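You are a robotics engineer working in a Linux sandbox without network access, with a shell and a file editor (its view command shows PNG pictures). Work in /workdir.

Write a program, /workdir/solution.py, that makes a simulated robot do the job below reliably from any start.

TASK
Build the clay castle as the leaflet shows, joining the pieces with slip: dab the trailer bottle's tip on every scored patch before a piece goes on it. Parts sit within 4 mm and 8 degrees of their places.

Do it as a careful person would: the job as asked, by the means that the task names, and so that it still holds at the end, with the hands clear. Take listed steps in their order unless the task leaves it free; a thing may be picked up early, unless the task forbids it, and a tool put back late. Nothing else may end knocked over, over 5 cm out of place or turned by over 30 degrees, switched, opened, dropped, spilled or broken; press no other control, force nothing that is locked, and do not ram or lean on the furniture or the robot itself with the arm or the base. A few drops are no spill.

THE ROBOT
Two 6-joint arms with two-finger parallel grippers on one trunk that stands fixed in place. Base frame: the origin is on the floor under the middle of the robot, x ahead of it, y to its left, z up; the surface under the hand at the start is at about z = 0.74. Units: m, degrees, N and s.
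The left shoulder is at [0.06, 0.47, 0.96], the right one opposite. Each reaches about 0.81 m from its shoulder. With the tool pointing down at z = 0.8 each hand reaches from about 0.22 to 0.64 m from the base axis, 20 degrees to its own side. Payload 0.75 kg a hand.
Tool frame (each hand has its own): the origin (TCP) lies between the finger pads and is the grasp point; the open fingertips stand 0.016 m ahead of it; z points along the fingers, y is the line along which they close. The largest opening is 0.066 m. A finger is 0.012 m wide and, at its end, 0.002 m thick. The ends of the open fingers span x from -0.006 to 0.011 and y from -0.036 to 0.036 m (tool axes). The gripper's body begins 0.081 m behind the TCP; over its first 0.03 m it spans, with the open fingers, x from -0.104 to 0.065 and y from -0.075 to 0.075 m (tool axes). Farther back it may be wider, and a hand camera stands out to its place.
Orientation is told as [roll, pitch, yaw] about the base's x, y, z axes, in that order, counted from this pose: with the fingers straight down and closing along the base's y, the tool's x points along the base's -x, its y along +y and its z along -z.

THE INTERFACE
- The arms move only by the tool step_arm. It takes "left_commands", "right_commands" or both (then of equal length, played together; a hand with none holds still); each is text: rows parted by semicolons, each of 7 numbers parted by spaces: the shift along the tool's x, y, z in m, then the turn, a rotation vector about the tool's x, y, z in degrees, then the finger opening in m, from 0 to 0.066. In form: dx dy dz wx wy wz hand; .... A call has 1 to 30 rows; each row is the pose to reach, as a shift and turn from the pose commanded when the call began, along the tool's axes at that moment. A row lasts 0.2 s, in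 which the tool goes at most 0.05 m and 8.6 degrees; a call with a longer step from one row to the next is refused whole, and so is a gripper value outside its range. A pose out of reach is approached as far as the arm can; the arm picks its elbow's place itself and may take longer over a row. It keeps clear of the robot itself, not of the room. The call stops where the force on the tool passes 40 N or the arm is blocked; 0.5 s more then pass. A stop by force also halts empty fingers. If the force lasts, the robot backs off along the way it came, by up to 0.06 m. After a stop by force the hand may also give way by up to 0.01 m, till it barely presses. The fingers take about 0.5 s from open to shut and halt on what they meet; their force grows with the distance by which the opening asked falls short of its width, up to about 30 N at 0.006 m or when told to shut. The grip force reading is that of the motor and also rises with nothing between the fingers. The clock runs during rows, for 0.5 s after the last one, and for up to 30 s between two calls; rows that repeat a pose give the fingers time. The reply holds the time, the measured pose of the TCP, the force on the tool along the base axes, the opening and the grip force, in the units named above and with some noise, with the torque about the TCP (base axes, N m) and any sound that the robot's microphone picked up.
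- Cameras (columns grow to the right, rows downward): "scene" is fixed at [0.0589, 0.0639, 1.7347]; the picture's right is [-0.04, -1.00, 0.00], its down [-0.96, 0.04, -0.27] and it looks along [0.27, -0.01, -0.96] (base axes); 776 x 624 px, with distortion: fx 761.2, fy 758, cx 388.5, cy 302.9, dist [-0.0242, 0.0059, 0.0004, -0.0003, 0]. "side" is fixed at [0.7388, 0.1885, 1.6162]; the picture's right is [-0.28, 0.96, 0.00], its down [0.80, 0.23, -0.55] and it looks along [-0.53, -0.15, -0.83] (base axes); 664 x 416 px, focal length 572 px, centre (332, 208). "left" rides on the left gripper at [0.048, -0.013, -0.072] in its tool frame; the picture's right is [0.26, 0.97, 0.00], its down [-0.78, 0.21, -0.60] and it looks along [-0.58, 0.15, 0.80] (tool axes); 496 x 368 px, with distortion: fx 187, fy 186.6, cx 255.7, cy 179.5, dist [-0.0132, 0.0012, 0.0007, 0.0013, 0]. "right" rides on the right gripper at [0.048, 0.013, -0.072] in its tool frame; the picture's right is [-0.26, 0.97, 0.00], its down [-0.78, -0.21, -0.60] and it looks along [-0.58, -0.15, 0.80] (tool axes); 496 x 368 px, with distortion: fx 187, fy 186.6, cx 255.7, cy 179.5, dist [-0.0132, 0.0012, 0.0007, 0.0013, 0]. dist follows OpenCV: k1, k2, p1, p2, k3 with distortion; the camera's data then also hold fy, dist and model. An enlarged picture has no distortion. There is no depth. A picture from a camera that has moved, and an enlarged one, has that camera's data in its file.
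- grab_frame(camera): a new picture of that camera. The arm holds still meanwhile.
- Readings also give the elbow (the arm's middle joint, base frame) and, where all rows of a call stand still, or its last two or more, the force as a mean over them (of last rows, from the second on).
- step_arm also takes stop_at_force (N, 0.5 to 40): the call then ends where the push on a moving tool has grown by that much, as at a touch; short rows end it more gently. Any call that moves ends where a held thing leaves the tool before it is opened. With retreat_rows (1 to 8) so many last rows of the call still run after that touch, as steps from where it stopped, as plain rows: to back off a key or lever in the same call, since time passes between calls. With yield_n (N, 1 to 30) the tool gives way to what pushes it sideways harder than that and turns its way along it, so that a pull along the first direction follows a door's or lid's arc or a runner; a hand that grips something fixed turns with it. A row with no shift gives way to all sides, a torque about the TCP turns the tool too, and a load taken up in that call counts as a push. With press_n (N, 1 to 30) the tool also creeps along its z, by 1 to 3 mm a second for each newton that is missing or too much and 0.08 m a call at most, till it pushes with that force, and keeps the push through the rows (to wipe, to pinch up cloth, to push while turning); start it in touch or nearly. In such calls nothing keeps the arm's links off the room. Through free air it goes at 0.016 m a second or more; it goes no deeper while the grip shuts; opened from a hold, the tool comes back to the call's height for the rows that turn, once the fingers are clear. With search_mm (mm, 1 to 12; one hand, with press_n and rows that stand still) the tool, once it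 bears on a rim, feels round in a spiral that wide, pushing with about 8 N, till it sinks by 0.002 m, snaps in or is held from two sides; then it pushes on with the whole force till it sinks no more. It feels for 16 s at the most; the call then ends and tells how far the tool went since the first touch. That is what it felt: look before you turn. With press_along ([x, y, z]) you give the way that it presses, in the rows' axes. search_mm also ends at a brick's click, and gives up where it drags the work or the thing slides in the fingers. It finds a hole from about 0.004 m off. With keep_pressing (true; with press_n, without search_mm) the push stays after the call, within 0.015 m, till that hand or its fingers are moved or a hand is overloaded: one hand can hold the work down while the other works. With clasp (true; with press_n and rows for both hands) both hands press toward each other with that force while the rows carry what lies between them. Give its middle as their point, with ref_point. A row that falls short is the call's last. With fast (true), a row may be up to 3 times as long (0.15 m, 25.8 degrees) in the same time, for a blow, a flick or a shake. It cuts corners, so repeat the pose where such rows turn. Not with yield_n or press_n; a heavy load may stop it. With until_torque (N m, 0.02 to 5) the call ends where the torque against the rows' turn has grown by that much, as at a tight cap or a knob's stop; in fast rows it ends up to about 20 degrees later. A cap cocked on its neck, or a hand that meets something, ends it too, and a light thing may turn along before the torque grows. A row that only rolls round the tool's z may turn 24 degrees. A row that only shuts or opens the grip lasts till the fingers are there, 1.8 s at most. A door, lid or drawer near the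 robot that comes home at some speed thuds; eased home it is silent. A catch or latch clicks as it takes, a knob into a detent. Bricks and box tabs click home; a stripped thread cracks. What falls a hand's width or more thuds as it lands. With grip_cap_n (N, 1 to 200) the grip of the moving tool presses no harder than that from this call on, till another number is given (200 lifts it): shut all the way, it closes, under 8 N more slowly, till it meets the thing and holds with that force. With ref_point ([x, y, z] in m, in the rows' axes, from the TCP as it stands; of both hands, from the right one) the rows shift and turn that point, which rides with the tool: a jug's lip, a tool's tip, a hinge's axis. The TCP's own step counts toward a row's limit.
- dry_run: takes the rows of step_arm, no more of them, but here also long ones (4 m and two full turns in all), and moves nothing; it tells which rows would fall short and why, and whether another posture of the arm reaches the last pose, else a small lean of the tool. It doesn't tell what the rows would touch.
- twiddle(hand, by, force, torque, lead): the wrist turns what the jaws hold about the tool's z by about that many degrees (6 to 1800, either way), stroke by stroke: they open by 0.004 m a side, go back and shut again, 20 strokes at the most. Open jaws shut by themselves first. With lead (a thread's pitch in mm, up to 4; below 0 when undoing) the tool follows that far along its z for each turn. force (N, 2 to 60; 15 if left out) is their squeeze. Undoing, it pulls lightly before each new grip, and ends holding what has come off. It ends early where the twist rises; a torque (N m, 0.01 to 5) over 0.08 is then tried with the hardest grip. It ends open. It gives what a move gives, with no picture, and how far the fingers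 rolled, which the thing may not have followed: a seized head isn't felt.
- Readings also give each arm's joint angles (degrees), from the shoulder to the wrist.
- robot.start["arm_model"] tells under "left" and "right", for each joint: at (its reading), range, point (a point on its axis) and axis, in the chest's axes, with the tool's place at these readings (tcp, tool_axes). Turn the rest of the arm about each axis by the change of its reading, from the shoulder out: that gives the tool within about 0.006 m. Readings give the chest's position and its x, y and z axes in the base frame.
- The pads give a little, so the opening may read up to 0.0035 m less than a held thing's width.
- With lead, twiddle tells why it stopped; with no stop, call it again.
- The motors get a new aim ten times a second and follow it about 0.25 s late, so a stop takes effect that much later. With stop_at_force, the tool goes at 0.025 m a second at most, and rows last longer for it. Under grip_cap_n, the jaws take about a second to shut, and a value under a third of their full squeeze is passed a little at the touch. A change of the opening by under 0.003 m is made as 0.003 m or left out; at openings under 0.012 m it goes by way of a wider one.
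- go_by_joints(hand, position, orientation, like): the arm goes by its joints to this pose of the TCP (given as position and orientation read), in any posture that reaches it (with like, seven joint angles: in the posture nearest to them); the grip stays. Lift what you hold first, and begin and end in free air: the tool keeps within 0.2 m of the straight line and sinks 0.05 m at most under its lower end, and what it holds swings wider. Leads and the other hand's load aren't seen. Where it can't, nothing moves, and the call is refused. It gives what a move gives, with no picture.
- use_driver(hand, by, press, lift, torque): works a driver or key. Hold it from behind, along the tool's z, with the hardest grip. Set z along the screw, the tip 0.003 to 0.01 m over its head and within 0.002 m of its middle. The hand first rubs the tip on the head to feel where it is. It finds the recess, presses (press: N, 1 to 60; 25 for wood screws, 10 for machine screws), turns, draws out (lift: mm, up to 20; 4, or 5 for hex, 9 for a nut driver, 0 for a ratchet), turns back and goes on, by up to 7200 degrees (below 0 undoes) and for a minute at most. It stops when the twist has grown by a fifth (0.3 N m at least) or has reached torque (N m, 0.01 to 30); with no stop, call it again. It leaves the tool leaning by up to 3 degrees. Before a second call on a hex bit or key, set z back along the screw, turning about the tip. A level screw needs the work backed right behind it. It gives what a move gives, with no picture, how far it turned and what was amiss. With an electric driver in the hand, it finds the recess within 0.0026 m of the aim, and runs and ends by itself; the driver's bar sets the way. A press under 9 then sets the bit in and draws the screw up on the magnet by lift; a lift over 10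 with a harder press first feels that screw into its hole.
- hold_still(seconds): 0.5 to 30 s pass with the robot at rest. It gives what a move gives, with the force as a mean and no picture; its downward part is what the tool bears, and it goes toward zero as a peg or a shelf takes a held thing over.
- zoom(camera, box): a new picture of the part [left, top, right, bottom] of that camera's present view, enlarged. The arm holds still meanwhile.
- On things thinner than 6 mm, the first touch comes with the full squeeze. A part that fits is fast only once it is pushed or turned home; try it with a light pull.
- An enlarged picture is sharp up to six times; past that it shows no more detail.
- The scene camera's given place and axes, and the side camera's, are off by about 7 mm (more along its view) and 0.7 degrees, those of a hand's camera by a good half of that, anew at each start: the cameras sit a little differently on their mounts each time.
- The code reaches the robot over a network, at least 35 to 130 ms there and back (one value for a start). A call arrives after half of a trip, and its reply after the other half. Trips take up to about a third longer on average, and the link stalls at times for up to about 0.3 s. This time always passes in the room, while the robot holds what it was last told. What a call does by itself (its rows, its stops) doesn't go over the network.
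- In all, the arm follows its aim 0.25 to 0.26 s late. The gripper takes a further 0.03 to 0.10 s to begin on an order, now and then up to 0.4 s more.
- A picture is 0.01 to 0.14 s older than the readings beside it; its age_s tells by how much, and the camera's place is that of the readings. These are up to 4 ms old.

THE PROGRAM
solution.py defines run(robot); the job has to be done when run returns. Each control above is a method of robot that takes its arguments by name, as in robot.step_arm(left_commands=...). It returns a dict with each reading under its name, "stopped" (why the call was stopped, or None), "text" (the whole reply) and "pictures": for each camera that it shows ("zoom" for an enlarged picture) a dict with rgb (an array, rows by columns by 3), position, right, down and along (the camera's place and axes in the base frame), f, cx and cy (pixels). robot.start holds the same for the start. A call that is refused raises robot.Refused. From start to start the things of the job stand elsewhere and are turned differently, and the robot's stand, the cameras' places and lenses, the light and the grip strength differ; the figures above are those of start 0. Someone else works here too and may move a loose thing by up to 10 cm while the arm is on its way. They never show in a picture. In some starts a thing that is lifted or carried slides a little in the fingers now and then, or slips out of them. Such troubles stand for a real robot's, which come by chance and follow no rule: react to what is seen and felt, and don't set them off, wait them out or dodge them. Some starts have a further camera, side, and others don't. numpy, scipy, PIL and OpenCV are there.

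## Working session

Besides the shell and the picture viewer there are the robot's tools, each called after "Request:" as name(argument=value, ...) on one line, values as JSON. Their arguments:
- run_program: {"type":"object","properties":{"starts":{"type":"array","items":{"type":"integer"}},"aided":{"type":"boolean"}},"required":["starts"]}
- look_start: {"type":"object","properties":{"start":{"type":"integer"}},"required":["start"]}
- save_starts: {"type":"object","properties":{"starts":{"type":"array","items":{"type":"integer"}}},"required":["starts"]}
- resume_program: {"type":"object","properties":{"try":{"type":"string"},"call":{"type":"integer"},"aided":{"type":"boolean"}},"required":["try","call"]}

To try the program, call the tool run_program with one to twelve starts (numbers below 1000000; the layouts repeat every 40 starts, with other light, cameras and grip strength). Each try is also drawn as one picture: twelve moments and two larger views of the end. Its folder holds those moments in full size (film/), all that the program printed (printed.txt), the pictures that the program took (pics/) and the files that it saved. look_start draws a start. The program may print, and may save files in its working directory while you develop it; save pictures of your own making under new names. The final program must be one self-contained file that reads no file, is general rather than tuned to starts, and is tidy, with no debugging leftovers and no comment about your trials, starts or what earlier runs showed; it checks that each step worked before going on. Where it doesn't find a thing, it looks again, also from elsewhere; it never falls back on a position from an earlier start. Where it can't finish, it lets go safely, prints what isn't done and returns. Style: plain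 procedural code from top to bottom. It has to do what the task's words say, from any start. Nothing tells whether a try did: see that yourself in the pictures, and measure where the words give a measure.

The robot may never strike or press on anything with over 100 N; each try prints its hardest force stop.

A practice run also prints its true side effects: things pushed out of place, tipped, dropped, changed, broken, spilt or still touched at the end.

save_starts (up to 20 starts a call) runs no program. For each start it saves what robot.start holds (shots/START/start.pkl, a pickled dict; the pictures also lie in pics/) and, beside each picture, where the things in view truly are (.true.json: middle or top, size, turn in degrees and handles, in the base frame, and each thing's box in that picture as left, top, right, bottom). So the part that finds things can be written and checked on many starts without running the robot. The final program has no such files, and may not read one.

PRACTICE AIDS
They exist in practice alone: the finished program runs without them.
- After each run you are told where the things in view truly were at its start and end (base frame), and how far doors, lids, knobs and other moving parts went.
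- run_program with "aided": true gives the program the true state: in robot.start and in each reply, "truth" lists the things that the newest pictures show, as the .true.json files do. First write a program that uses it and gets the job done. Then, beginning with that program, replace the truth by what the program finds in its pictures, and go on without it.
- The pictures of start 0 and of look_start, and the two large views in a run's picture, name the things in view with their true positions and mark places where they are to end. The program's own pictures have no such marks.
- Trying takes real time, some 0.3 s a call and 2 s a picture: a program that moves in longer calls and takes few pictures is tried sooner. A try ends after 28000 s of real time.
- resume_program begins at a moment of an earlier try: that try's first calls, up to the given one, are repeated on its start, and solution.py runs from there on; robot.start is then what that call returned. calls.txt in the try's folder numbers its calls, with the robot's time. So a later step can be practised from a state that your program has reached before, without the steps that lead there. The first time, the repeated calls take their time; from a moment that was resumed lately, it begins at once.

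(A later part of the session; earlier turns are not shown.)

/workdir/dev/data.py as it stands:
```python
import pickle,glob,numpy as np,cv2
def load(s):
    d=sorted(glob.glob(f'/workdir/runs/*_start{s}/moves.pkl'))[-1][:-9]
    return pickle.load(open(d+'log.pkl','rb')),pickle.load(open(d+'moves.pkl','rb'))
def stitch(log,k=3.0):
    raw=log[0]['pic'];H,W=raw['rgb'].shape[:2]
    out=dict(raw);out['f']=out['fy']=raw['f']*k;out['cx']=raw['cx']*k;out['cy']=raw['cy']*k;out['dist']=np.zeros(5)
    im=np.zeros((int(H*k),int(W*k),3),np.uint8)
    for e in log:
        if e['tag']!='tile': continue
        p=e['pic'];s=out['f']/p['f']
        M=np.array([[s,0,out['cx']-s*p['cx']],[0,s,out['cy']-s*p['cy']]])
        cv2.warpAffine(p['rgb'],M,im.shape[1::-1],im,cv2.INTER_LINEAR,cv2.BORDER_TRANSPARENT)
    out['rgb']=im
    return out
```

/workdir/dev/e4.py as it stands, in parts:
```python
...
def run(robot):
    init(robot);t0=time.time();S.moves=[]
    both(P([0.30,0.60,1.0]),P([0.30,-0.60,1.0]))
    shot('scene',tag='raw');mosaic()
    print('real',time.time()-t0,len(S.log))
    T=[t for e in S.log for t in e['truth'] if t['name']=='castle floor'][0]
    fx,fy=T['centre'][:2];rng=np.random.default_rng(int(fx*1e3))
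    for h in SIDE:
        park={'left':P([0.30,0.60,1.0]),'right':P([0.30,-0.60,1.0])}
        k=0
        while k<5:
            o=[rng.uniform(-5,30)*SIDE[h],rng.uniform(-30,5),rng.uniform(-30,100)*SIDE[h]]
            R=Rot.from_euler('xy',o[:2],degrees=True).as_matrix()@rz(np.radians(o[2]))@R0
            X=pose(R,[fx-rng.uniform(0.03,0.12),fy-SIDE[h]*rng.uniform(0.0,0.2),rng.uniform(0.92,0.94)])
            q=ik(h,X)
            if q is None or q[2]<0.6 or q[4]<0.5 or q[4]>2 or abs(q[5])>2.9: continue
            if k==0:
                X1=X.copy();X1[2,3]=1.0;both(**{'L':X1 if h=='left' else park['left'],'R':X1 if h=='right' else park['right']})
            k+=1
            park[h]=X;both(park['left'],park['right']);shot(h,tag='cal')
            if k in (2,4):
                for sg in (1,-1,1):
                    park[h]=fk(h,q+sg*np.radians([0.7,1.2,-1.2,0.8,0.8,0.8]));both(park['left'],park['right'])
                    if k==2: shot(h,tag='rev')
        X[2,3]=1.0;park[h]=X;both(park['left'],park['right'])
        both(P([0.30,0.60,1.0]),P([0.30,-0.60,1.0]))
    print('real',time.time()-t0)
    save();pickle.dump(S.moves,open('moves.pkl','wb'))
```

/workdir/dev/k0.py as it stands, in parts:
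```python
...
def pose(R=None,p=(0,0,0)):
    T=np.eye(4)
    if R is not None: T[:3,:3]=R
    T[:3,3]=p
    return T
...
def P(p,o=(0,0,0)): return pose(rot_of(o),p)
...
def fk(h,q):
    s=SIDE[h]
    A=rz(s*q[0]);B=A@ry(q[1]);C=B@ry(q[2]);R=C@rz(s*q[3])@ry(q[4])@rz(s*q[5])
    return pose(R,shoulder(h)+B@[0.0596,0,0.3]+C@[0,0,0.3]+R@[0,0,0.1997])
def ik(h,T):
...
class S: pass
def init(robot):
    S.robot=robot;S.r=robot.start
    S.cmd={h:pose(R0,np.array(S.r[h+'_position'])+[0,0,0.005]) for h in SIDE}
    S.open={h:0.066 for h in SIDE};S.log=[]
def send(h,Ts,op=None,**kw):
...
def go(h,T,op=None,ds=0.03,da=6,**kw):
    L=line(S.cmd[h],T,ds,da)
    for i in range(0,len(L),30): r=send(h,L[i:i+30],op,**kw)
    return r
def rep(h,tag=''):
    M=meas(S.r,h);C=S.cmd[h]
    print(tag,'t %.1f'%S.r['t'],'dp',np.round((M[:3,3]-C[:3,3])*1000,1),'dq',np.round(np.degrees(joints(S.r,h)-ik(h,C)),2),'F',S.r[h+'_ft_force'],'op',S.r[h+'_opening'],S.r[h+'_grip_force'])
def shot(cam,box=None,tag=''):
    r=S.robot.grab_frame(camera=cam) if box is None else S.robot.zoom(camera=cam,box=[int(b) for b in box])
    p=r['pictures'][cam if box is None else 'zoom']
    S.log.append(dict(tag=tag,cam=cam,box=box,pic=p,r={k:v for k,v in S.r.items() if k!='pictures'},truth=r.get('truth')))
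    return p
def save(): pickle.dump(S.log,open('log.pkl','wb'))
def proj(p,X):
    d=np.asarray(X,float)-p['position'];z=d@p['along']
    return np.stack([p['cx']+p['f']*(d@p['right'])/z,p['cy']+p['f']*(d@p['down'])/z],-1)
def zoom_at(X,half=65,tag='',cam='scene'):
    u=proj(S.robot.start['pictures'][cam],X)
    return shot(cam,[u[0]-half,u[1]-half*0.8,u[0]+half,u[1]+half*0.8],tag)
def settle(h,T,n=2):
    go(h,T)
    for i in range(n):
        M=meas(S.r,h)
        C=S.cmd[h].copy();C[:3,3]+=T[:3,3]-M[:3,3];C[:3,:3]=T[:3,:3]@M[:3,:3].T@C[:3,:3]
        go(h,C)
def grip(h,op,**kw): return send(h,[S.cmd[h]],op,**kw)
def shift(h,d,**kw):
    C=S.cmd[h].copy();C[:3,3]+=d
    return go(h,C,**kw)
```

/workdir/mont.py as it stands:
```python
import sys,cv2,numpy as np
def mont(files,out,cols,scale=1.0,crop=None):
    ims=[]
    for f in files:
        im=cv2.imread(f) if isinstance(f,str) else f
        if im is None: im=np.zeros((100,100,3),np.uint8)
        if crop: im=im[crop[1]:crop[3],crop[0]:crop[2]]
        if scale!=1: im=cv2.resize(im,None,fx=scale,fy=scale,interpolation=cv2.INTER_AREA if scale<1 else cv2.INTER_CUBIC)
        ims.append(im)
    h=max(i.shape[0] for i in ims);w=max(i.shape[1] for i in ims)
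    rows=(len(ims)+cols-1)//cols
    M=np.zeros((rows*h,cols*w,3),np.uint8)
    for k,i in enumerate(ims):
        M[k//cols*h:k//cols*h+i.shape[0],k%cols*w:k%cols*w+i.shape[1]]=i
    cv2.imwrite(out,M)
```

View /tmp/a.png

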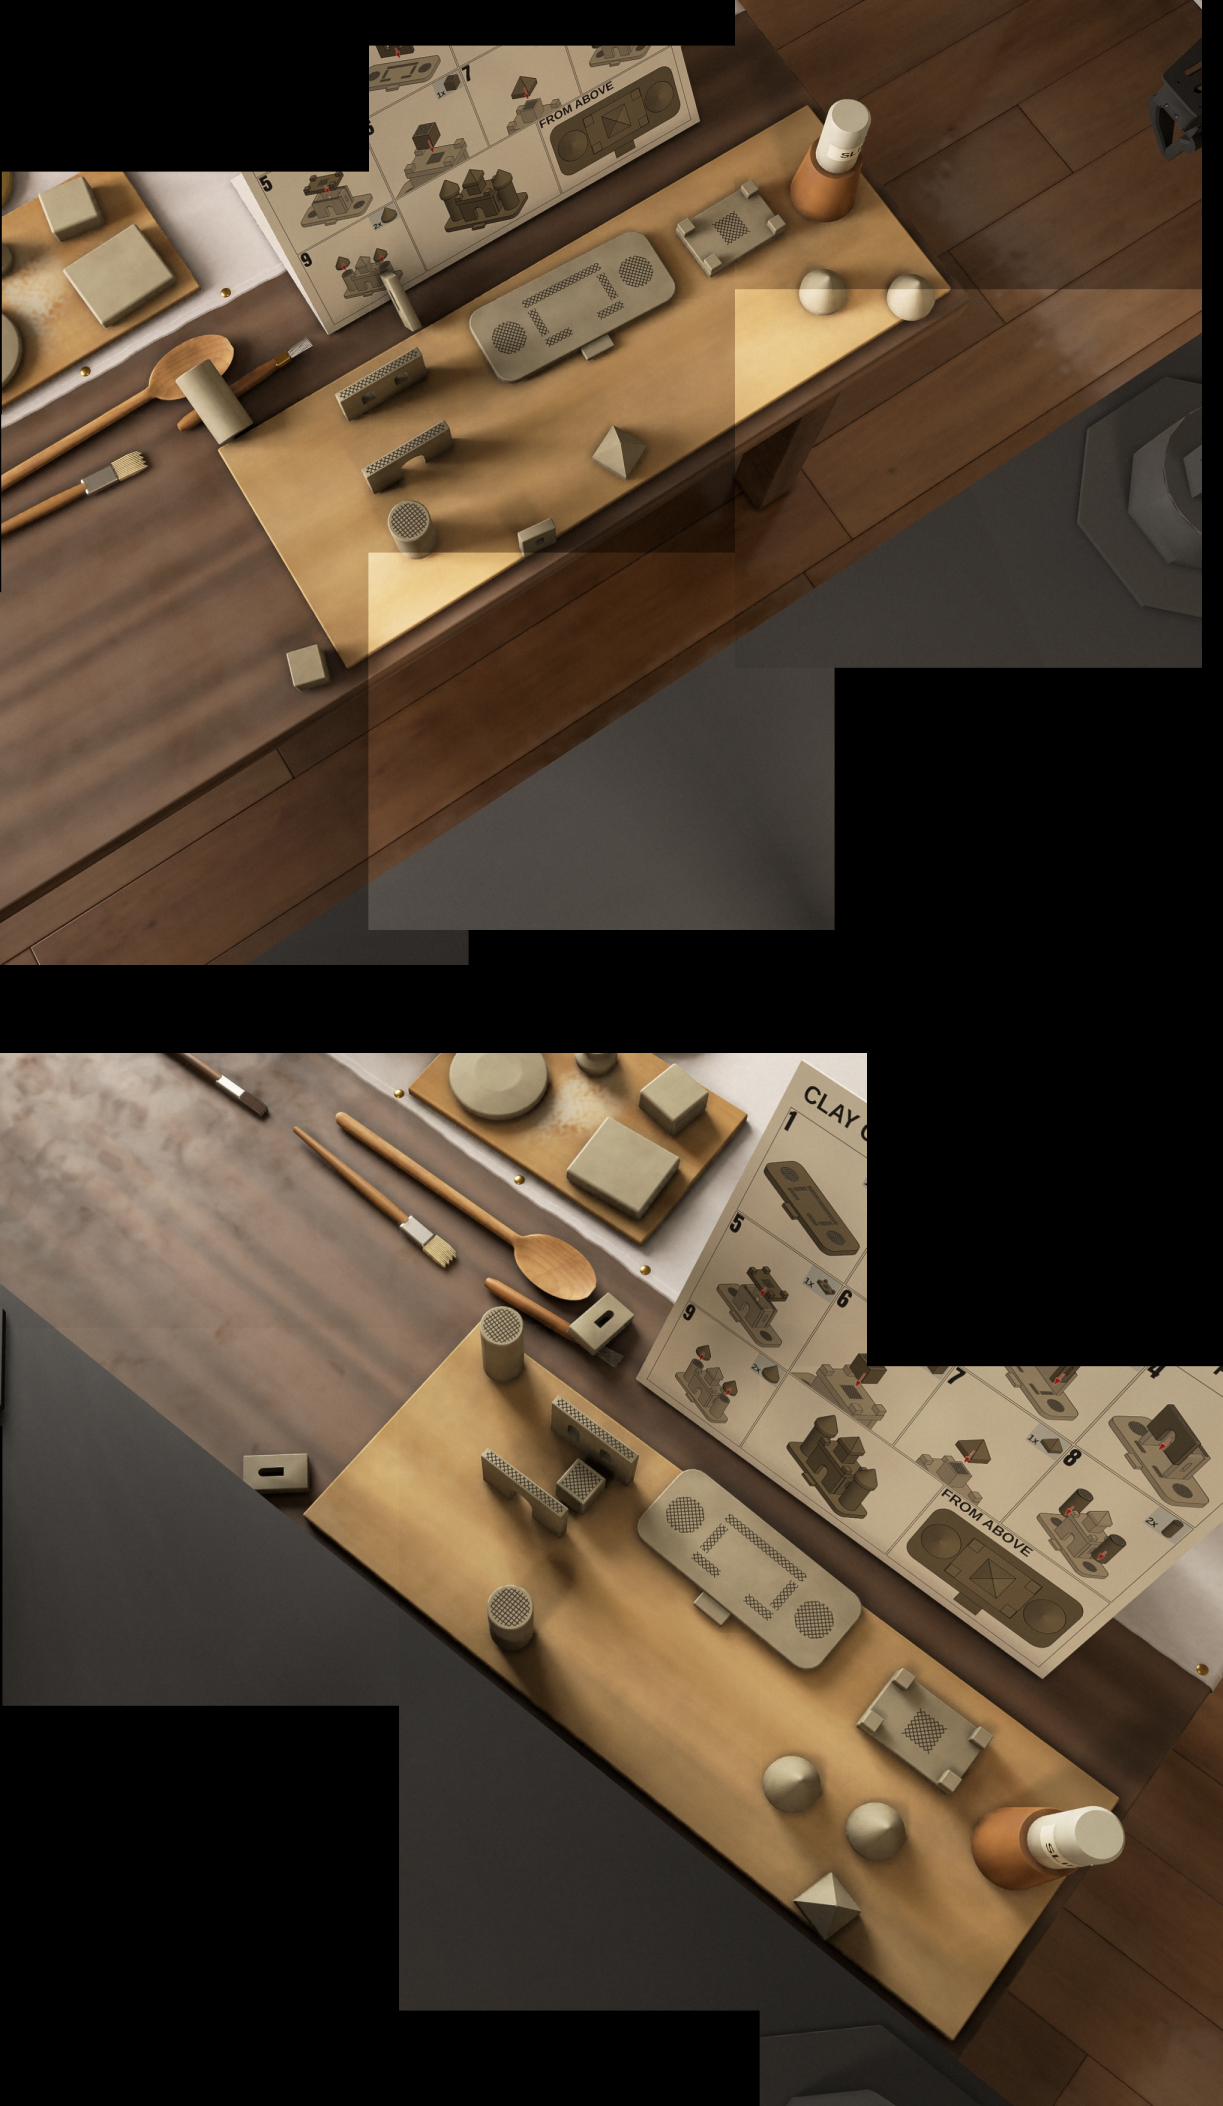

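```bash
cd /workdir; cat > dev/e5.py <<'E'
def run(robot):
    init(robot);h='right'
    go('left',P([0.3,0.6,1.0]))
    p=robot.start['pictures']['scene']
    X=np.array([0.40,-0.10,1.02]);v=X-p['position'];v/=np.linalg.norm(v)
    z=np.array([0.68,0.73,0]);z-=v*(z@v);z/=np.linalg.norm(z)
    for x,tag in ((v,'from-x'),(np.cross(v,z),'from-y')):
        T=pose(np.c_[x,np.cross(z,x),z],X);settle(h,T,1)
        zoom_at(X-z*0.06,150,tag)
    grip(h,0.0);zoom_at(X-z*0.06,150,'closed');grip(h,0.066)
    go(h,P([0.36,-0.3,1.0]))
    settle(h,P([0.30,-0.33,0.90],[0,-20,-60]),1);shot(h,tag='a')
    for t in S.robot.grab_frame(camera='scene')['truth']:
        if t['name'] in('cone roof','pyramid spire','slip trailer bottle') and t['centre'][1]<-0.3:
            u=proj(S.log[-1]['pic'] if S.log[-1]['box'] is None else base,t['centre']);base=[e for e in S.log if e['tag']=='a'][0]['pic']
            k=62 if 'bottle' in t['name'] else 42
            shot(h,[u[0]-k,u[1]-k,u[0]+k,u[1]+k],t['name'])
    settle(h,P([0.42,-0.25,0.88]),1)
    for op in (0.066,0.036,0.0):
        grip(h,op);shot(h,tag='fing');shot(h,[170,90,360,230],'fingz')
    save()
E
cat dev/k0.py dev/e5.py > solution.py
```

```text
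(no output)
```

Request:
run_program(starts=[3], aided=true)

```text
start 3: the program crashed; ended at 23 s after 16 calls; force stops 0; side effects: none; picture: runs/010_start3/film.png
truly, at the start (base frame, m): castle floor middle [0.476, -0.177, 0.753], turned -90.0 degrees; gate wall middle [0.432, 0.013, 0.776], turned -90.0 degrees; window wall middle [0.504, -0.002, 0.776], turned -90.0 degrees; short wall middle [0.446, 0.134, 0.776], turned 51.0 degrees; round tower middle [0.32, -0.008, 0.783], turned -97.0 degrees; cone roof middle [0.311, -0.145, 0.769], turned -2.0 degrees; short wall middle [0.38, -0.18, 0.776], turned 119.0 degrees; round tower middle [0.342, 0.087, 0.783], turned 176.0 degrees; cone roof middle [0.33, -0.47, 0.769], turned 34.0 degrees; battlement roof middle [0.338, -0.293, 0.758], turned 90.0 degrees; square turret middle [0.53, -0.31, 0.762], turned -64.0 degrees; pyramid spire middle [0.433, -0.38, 0.765], turned 15.0 degrees; slip trailer bottle middle [0.451, -0.462, 0.829], turned -90.0 degrees; trailer stand middle [0.451, -0.462, 0.786], turned -90.0 degrees; clay pieces board middle [0.422, -0.177, 0.744], turned -90.0 degrees; castle leaflet middle [0.672, -0.19, 0.873], turned -90.0 degrees
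truly, at the end (base frame, m): castle floor middle [0.476, -0.177, 0.753], turned -90.0 degrees; gate wall middle [0.432, 0.013, 0.776], turned -90.0 degrees; window wall middle [0.504, -0.002, 0.776], turned -90.0 degrees; short wall middle [0.446, 0.134, 0.776], turned 51.0 degrees; round tower middle [0.32, -0.008, 0.783], turned -97.0 degrees; cone roof middle [0.311, -0.145, 0.769], turned -2.0 degrees; short wall middle [0.38, -0.18, 0.776], turned 119.0 degrees; round tower middle [0.342, 0.087, 0.783], turned 176.0 degrees; cone roof middle [0.33, -0.47, 0.769], turned 34.0 degrees; battlement roof middle [0.338, -0.293, 0.758], turned 90.0 degrees; square turret middle [0.53, -0.31, 0.762], turned -64.0 degrees; pyramid spire middle [0.433, -0.38, 0.765], turned 15.0 degrees; black engobe brush middle [0.568, 0.55, 0.746], turned -88.0 degrees; castle leaflet middle [0.672, -0.19, 0.873], turned -90.0 degrees; clay pieces board middle [0.422, -0.177, 0.744], turned -90.0 degrees
Traceback (most recent call last):
  File "solution.py", line 100, in run
    shot(h,[u[0]-k,u[1]-k,u[0]+k,u[1]+k],t['name'])
    ~~~~^^^^^^^^^^^^^^^^^^^^^^^^^^^^^^^^^^^^^^^^^^^
  File "solution.py", line 63, in shot
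    r=S.robot.grab_frame(camera=cam) if box is None else S.robot.zoom(camera=cam,box=[int(b) for b in box])
                                                         ~~~~~~~~~~~~^^^^^^^^^^^^^^^^^^^^^^^^^^^^^^^^^^^^^^
Refused: -213 is not a number from 0 to 496
```

```bash
cd /workdir; rm /tmp/a.png; python3 - <<'E'
import pickle,cv2,numpy as np,glob
from mont import mont
L=pickle.load(open(glob.glob('runs/010*/log.pkl')[0],'rb'))
ims=[e['pic']['rgb'][...,::-1] for e in L if e['tag'] in('from-x','from-y','cone roof','pyramid spire','slip trailer bottle')]+[L[-5]['pic']['rgb'][...,::-1]]
ims=[cv2.resize((255*(i/255.)**0.7).astype(np.uint8),None,fx=560/i.shape[1],fy=560/i.shape[1]) for i in ims]
mont(ims,'/tmp/a.png',3)
E
```

```text
Traceback (most recent call last):
  File "<stdin>", line 3, in <module>
IndexError: list index out of range
```

View /tmp/a.png

```text
The path /tmp/a.png does not exist. Please provide a valid path.
```

```bash
cd /workdir; python3 - <<'E'
import cv2,numpy as np,glob
from mont import mont
f=sorted(x for x in glob.glob('runs/010*/pics/*.png') if '/000_' not in x);print(f)
ims=[cv2.imread(x) for x in f[:4]]
ims=[cv2.resize((255*(i/255.)**0.6).astype(np.uint8),None,fx=640/i.shape[1],fy=640/i.shape[1]) for i in ims]
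mont(ims,'/tmp/a.png',2)
E
```

```text
['runs/010_start3/pics/005_zoom.png', 'runs/010_start3/pics/008_zoom.png', 'runs/010_start3/pics/011_zoom.png', 'runs/010_start3/pics/017_right.png', 'runs/010_start3/pics/018_scene.png']
```

View /tmp/a.png

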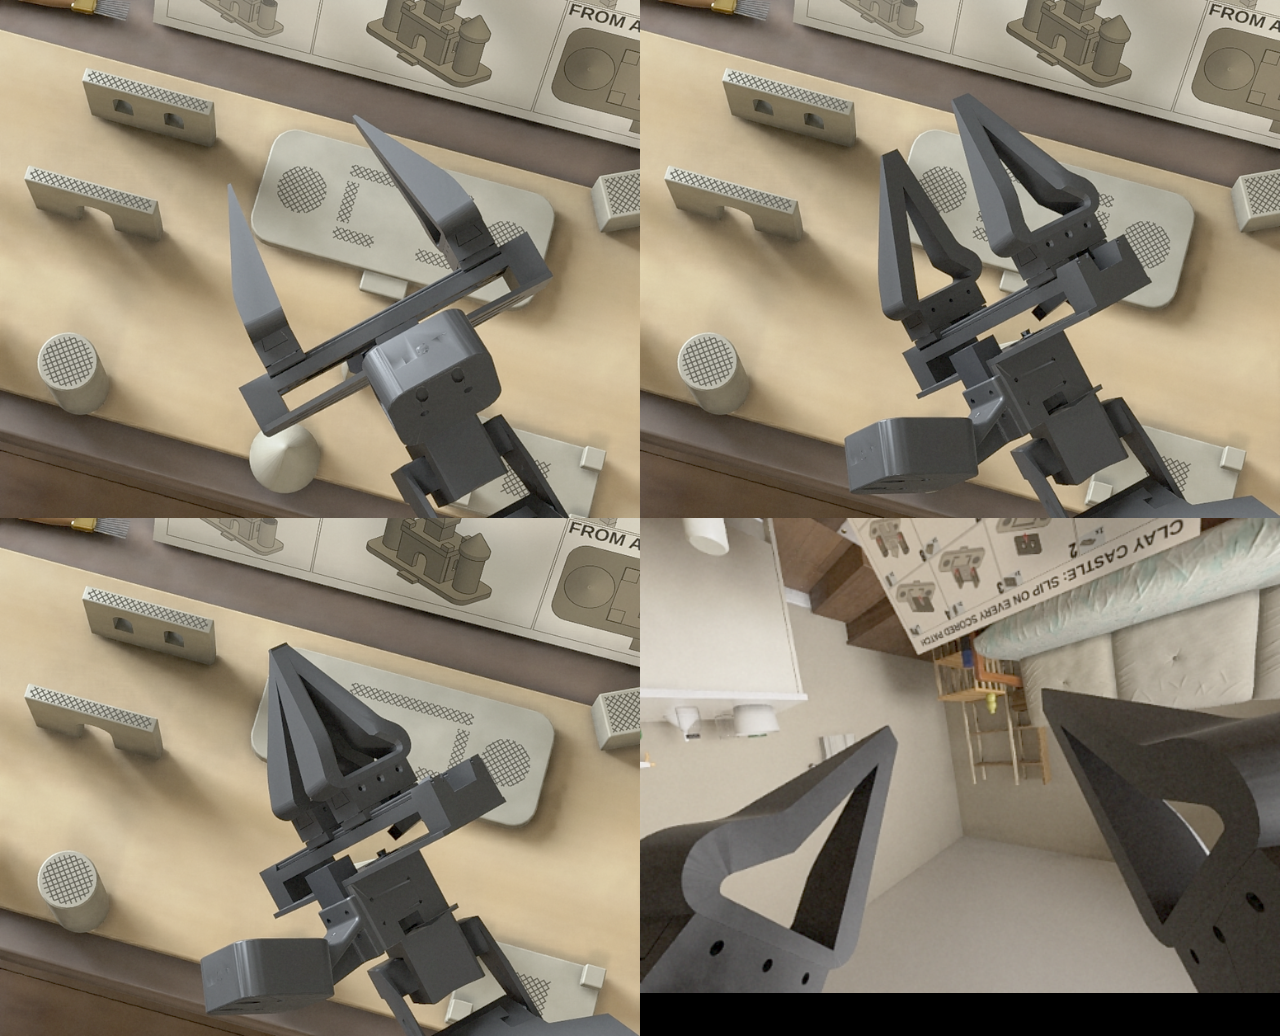

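```bash
cd /workdir; cat >> dev/k0.py <<'E'
def goj(h,q,op=None):
    q0=ik(h,S.cmd[h]);n=int(np.ceil(np.abs(q-q0).max()/np.radians(3.5)))+1
    L=[fk(h,q0+(q-q0)*k/n) for k in range(1,n+1)]
    for i in range(0,n,30): r=send(h,L[i:i+30],op)
    return r
E
cat > dev/e5.py <<'E'
def run(robot):
    init(robot);h='right'
    go('left',P([0.3,0.6,1.0]))
    p=robot.start['pictures']['scene']
    X=np.array([0.42,-0.10,1.08]);v=X-p['position'];v/=np.linalg.norm(v)
    z=np.array([-0.1,1,0]);z-=v*(z@v);z/=np.linalg.norm(z)
    go(h,P([0.40,-0.3,1.08]))
    for sg in (1,-1):
        y=sg*v;T=pose(np.c_[np.cross(y,z),y,z],X);q=ik(h,T);print(np.degrees(q))
        if abs(q[5])<2.2: break
    goj(h,q);rep(h);grip(h,0.0);zoom_at(X-z*0.08,170,'from-y');grip(h,0.066)
    goj(h,ik(h,P([0.40,-0.3,1.08])))
    for Tv,names in ((P([0.31,-0.38,0.86],[0,-15,-40]),('cone roof','pyramid spire','slip trailer bottle')),(P([0.30,-0.22,0.85],[0,-15,0]),('short wall','square turret'))):
        settle(h,Tv,1);base=shot(h,tag='a')
        for t in S.log[-1]['truth']:
            if t['name'] in names and t['centre'][1]<-0.15:
                u=proj(base,t['centre']);k=75 if 'bottle' in t['name'] else 42
                u=np.clip(u,k,[496-k,368-k]);shot(h,[u[0]-k,u[1]-k,u[0]+k,u[1]+k],t['name'])
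    settle(h,P([0.40,-0.25,0.88]),1)
    for op in (0.066,0.036,0.0):
        grip(h,op);shot(h,tag='fing');shot(h,[170,90,360,230],'fingz')
    r=go(h,P([0.40,0.3,0.95]));print(r['text'])
    r=shift(h,[0,-0.1,0]);print(r['text'][:400])
    save()
E
cat dev/k0.py dev/e5.py > solution.py
```

```text
(no output)
```

Request:
run_program(starts=[3], aided=true)

```text
start 3: the program ran to its end; ended at 41 s after 33 calls; force stops 0; side effects: none; picture: runs/011_start3/film.png
truly, at the start (base frame, m): castle floor middle [0.476, -0.177, 0.753], turned -90.0 degrees; gate wall middle [0.432, 0.013, 0.776], turned -90.0 degrees; window wall middle [0.504, -0.002, 0.776], turned -90.0 degrees; short wall middle [0.446, 0.134, 0.776], turned 51.0 degrees; round tower middle [0.32, -0.008, 0.783], turned -97.0 degrees; cone roof middle [0.311, -0.145, 0.769], turned -2.0 degrees; short wall middle [0.38, -0.18, 0.776], turned 119.0 degrees; round tower middle [0.342, 0.087, 0.783], turned 176.0 degrees; cone roof middle [0.33, -0.47, 0.769], turned 34.0 degrees; battlement roof middle [0.338, -0.293, 0.758], turned 90.0 degrees; square turret middle [0.53, -0.31, 0.762], turned -64.0 degrees; pyramid spire middle [0.433, -0.38, 0.765], turned 15.0 degrees; slip trailer bottle middle [0.451, -0.462, 0.829], turned -90.0 degrees; trailer stand middle [0.451, -0.462, 0.786], turned -90.0 degrees; clay pieces board middle [0.422, -0.177, 0.744], turned -90.0 degrees; castle leaflet middle [0.672, -0.19, 0.873], turned -90.0 degrees
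truly, at the end (base frame, m): castle floor middle [0.476, -0.177, 0.753], turned -90.0 degrees; gate wall middle [0.432, 0.013, 0.776], turned -90.0 degrees; window wall middle [0.504, -0.002, 0.776], turned -90.0 degrees; short wall middle [0.446, 0.134, 0.776], turned 51.0 degrees; round tower middle [0.32, -0.008, 0.783], turned -97.0 degrees; cone roof middle [0.311, -0.145, 0.769], turned -2.0 degrees; short wall middle [0.38, -0.18, 0.776], turned 119.0 degrees; round tower middle [0.342, 0.087, 0.783], turned 176.0 degrees; cone roof middle [0.33, -0.47, 0.769], turned 34.0 degrees; battlement roof middle [0.338, -0.293, 0.758], turned 90.0 degrees; square turret middle [0.53, -0.31, 0.762], turned -64.0 degrees; pyramid spire middle [0.433, -0.38, 0.765], turned 15.0 degrees; clay pieces board middle [0.422, -0.177, 0.744], turned -90.0 degrees; castle leaflet middle [0.672, -0.19, 0.873], turned -90.0 degrees; wire scoring tool middle [0.573, 0.109, 0.746], turned -86.0 degrees; slip trailer bottle middle [0.451, -0.462, 0.829], turned -90.0 degrees
[ 24.0882  20.9959  99.2796 101.7725  77.4776 123.5459]
 t 13.4 dp [-1.1  1.2 -3.8] dq [ 0.11  0.5  -0.48 -0.97  0.22 -0.25] F [-0.4, 0.1, 2.4] op 0.0659 0.1
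t: 39.4
left_position: [0.3022, 0.5979, 0.9992]
left_orientation: [-0.7, 0.7, -0.2]
left_ft_force: [-0.6, -0.8, 0.4]
left_torque: [0.02, -0.01, 0.04]
left_opening: 0.0659
left_grip_force: 0.0
left_joint angles: [-28.0, -14.0, 0.0, 116.9, 0.2, 78.1, -28.3]
left_elbow: [0.047, 0.4631, 1.2652]
right_position: [0.4038, 0.0016, 0.9056]
right_orientation: [-0.7, 0.8, 0.3]
right_ft_force: [-3.9, -6.5, -0.8]
right_torque: [0.03, 0.05, 0.1]
right_opening: 0.0
right_grip_force: 19.1
right_joint angles: [53.8, 61.6, 0.0, 17.9, 0.3, 101.6, 53.6]
right_elbow: [0.232, -0.2339, 1.0499]
right hand out of reach, approached as far as the arm can: row 9 (row 9: the arm is stretched; short by 0.007 m and 0.0 degrees)
right joints allow a turn about the tool's z of: [120.0, -220.0]
chest position: [-0.0001, -0.0, 0.9601]
chest axes: [[1.0, 0.0, 0.0], [0.0, 1.0, 0.0], [0.0, 0.0, 1.0]]
t: 40.9
left_position: [0.3023, 0.5979, 0.9992]
left_orientation: [-0.7, 0.7, -0.2]
left_ft_force: [-0.6, -1.0, 1.1]
left_torque: [0.0, 0.0, 0.04]
left_opening: 0.0659
left_grip_force: 0.1
left_joint angles: [-28.0, -14.0, 0.0, 116.9, 0.2, 78.1, -28.3]
left_elbow: [0.047, 0.4631, 1.2652]
right_position: [0.4007, -0.0942, 0.8967]
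right_orientation: [-1.0, 1.2, -0.2]
right_ft_force: [5.7, 7.2, -1.6]
```

```bash
cd /workdir; rm /tmp/a.png; head -c 700 runs/011*/printed.txt; python3 - <<'E'
import pickle,cv2,numpy as np,glob
from mont import mont
L=pickle.load(open(glob.glob('runs/011*/log.pkl')[0],'rb'));print([e['tag'] for e in L])
ims=[e['pic']['rgb'][...,::-1] for e in L if e['tag'] in('from-y','cone roof','pyramid spire','slip trailer bottle','short wall')][:5]+[L[-5]['pic']['rgb'][...,::-1]]
ims=[cv2.resize((255*(i/255.)**0.7).astype(np.uint8),None,fx=560/i.shape[1],fy=560/i.shape[1]) for i in ims]
mont(ims,'/tmp/a.png',3)
E
```

```text
[ 24.0882  20.9959  99.2796 101.7725  77.4776 123.5459]
 t 13.4 dp [-1.1  1.2 -3.8] dq [ 0.11  0.5  -0.48 -0.97  0.22 -0.25] F [-0.4, 0.1, 2.4] op 0.0659 0.1
t: 39.4
left_position: [0.3022, 0.5979, 0.9992]
left_orientation: [-0.7, 0.7, -0.2]
left_ft_force: [-0.6, -0.8, 0.4]
left_torque: [0.02, -0.01, 0.04]
left_opening: 0.0659
left_grip_force: 0.0
left_joint angles: [-28.0, -14.0, 0.0, 116.9, 0.2, 78.1, -28.3]
left_elbow: [0.047, 0.4631, 1.2652]
right_position: [0.4038, 0.0016, 0.9056]
right_orientation: [-0.7, 0.8, 0.3]
right_ft_force: [-3.9, -6.5, -0.8]
right_torque: [0.03, 0.05, 0.1]
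right_opening: 0.0
right_grip_force: 19.1
right_joint angles: [53.8, 61.6, 0.0, 17.9, 0.3, 101.6, 53.6]
ri['from-y', 'a', 'cone roof', 'pyramid spire', 'slip trailer bottle', 'a', 'short wall', 'square turret', 'fing', 'fingz', 'fing', 'fingz', 'fing', 'fingz']
```

View /tmp/a.png

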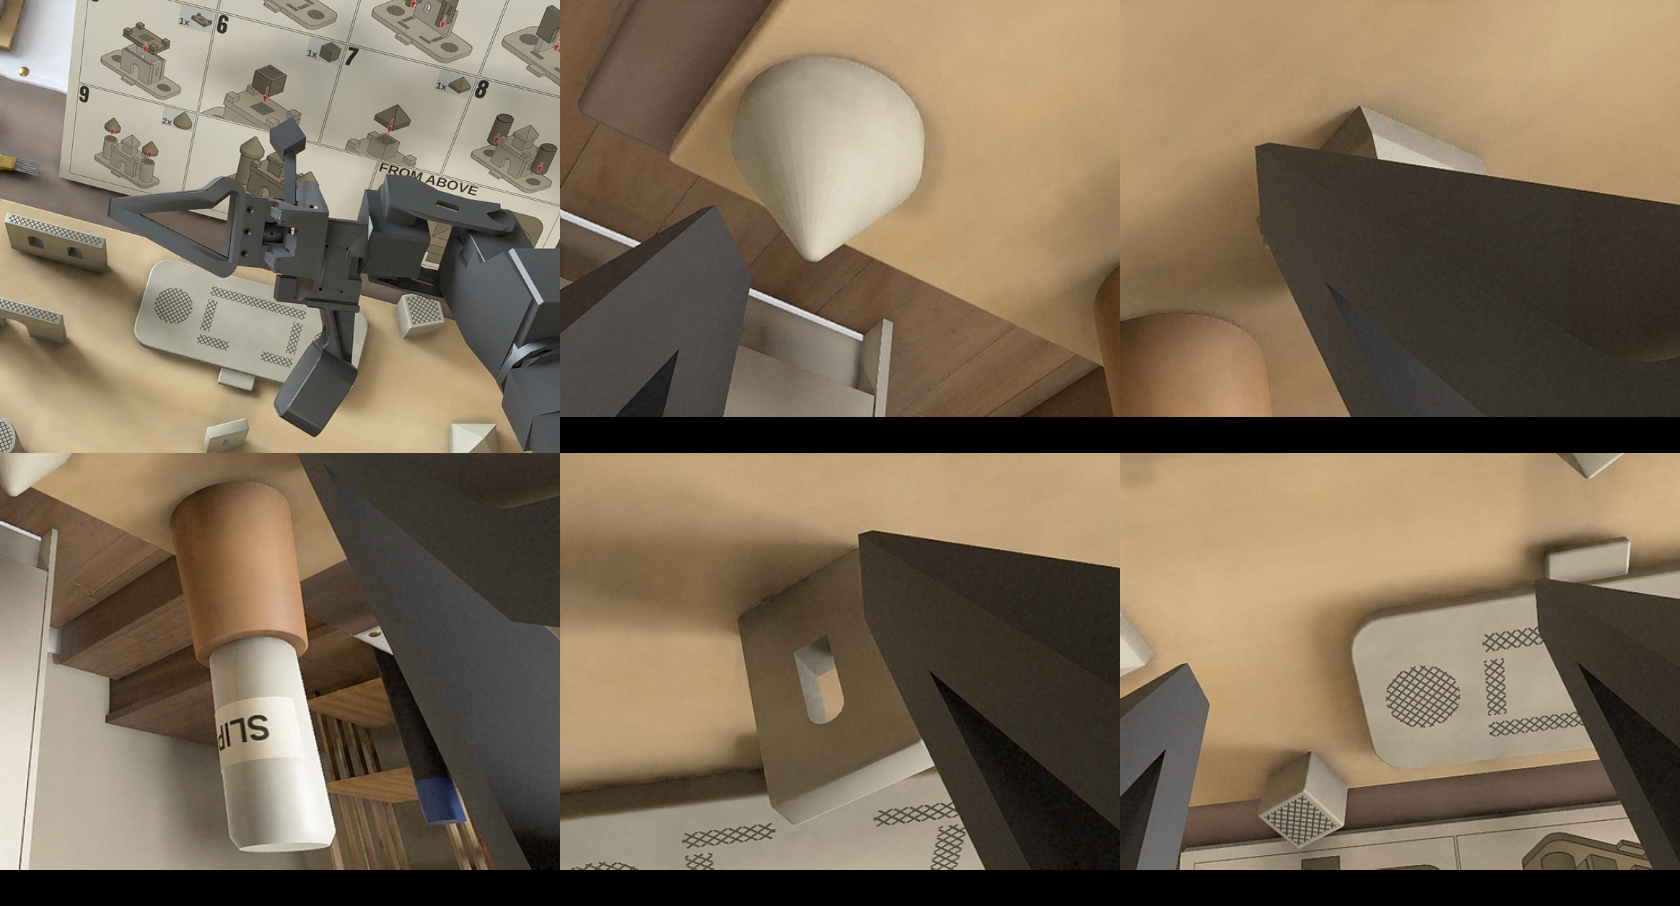

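```bash
cd /workdir
python3 - <<'E'
s=open('/workdir/dev/e4.py').read()
s=s.replace("shot(h,tag='cal')\n","shot(h,tag='cal')\n            if k==1:\n                shot(h,[160,90,360,238],'fingopen');grip(h,0.0);shot(h,[160,90,360,238],'fingshut');grip(h,0.066)\n")
s=s.replace("    print('real',time.time()-t0,len(S.log))\n","").replace("    print('real',time.time()-t0)\n","")
open('/workdir/dev/e4.py','w').write(s)
E
cat dev/k0.py dev/e4.py > solution.py
```

```text
(no output)
```

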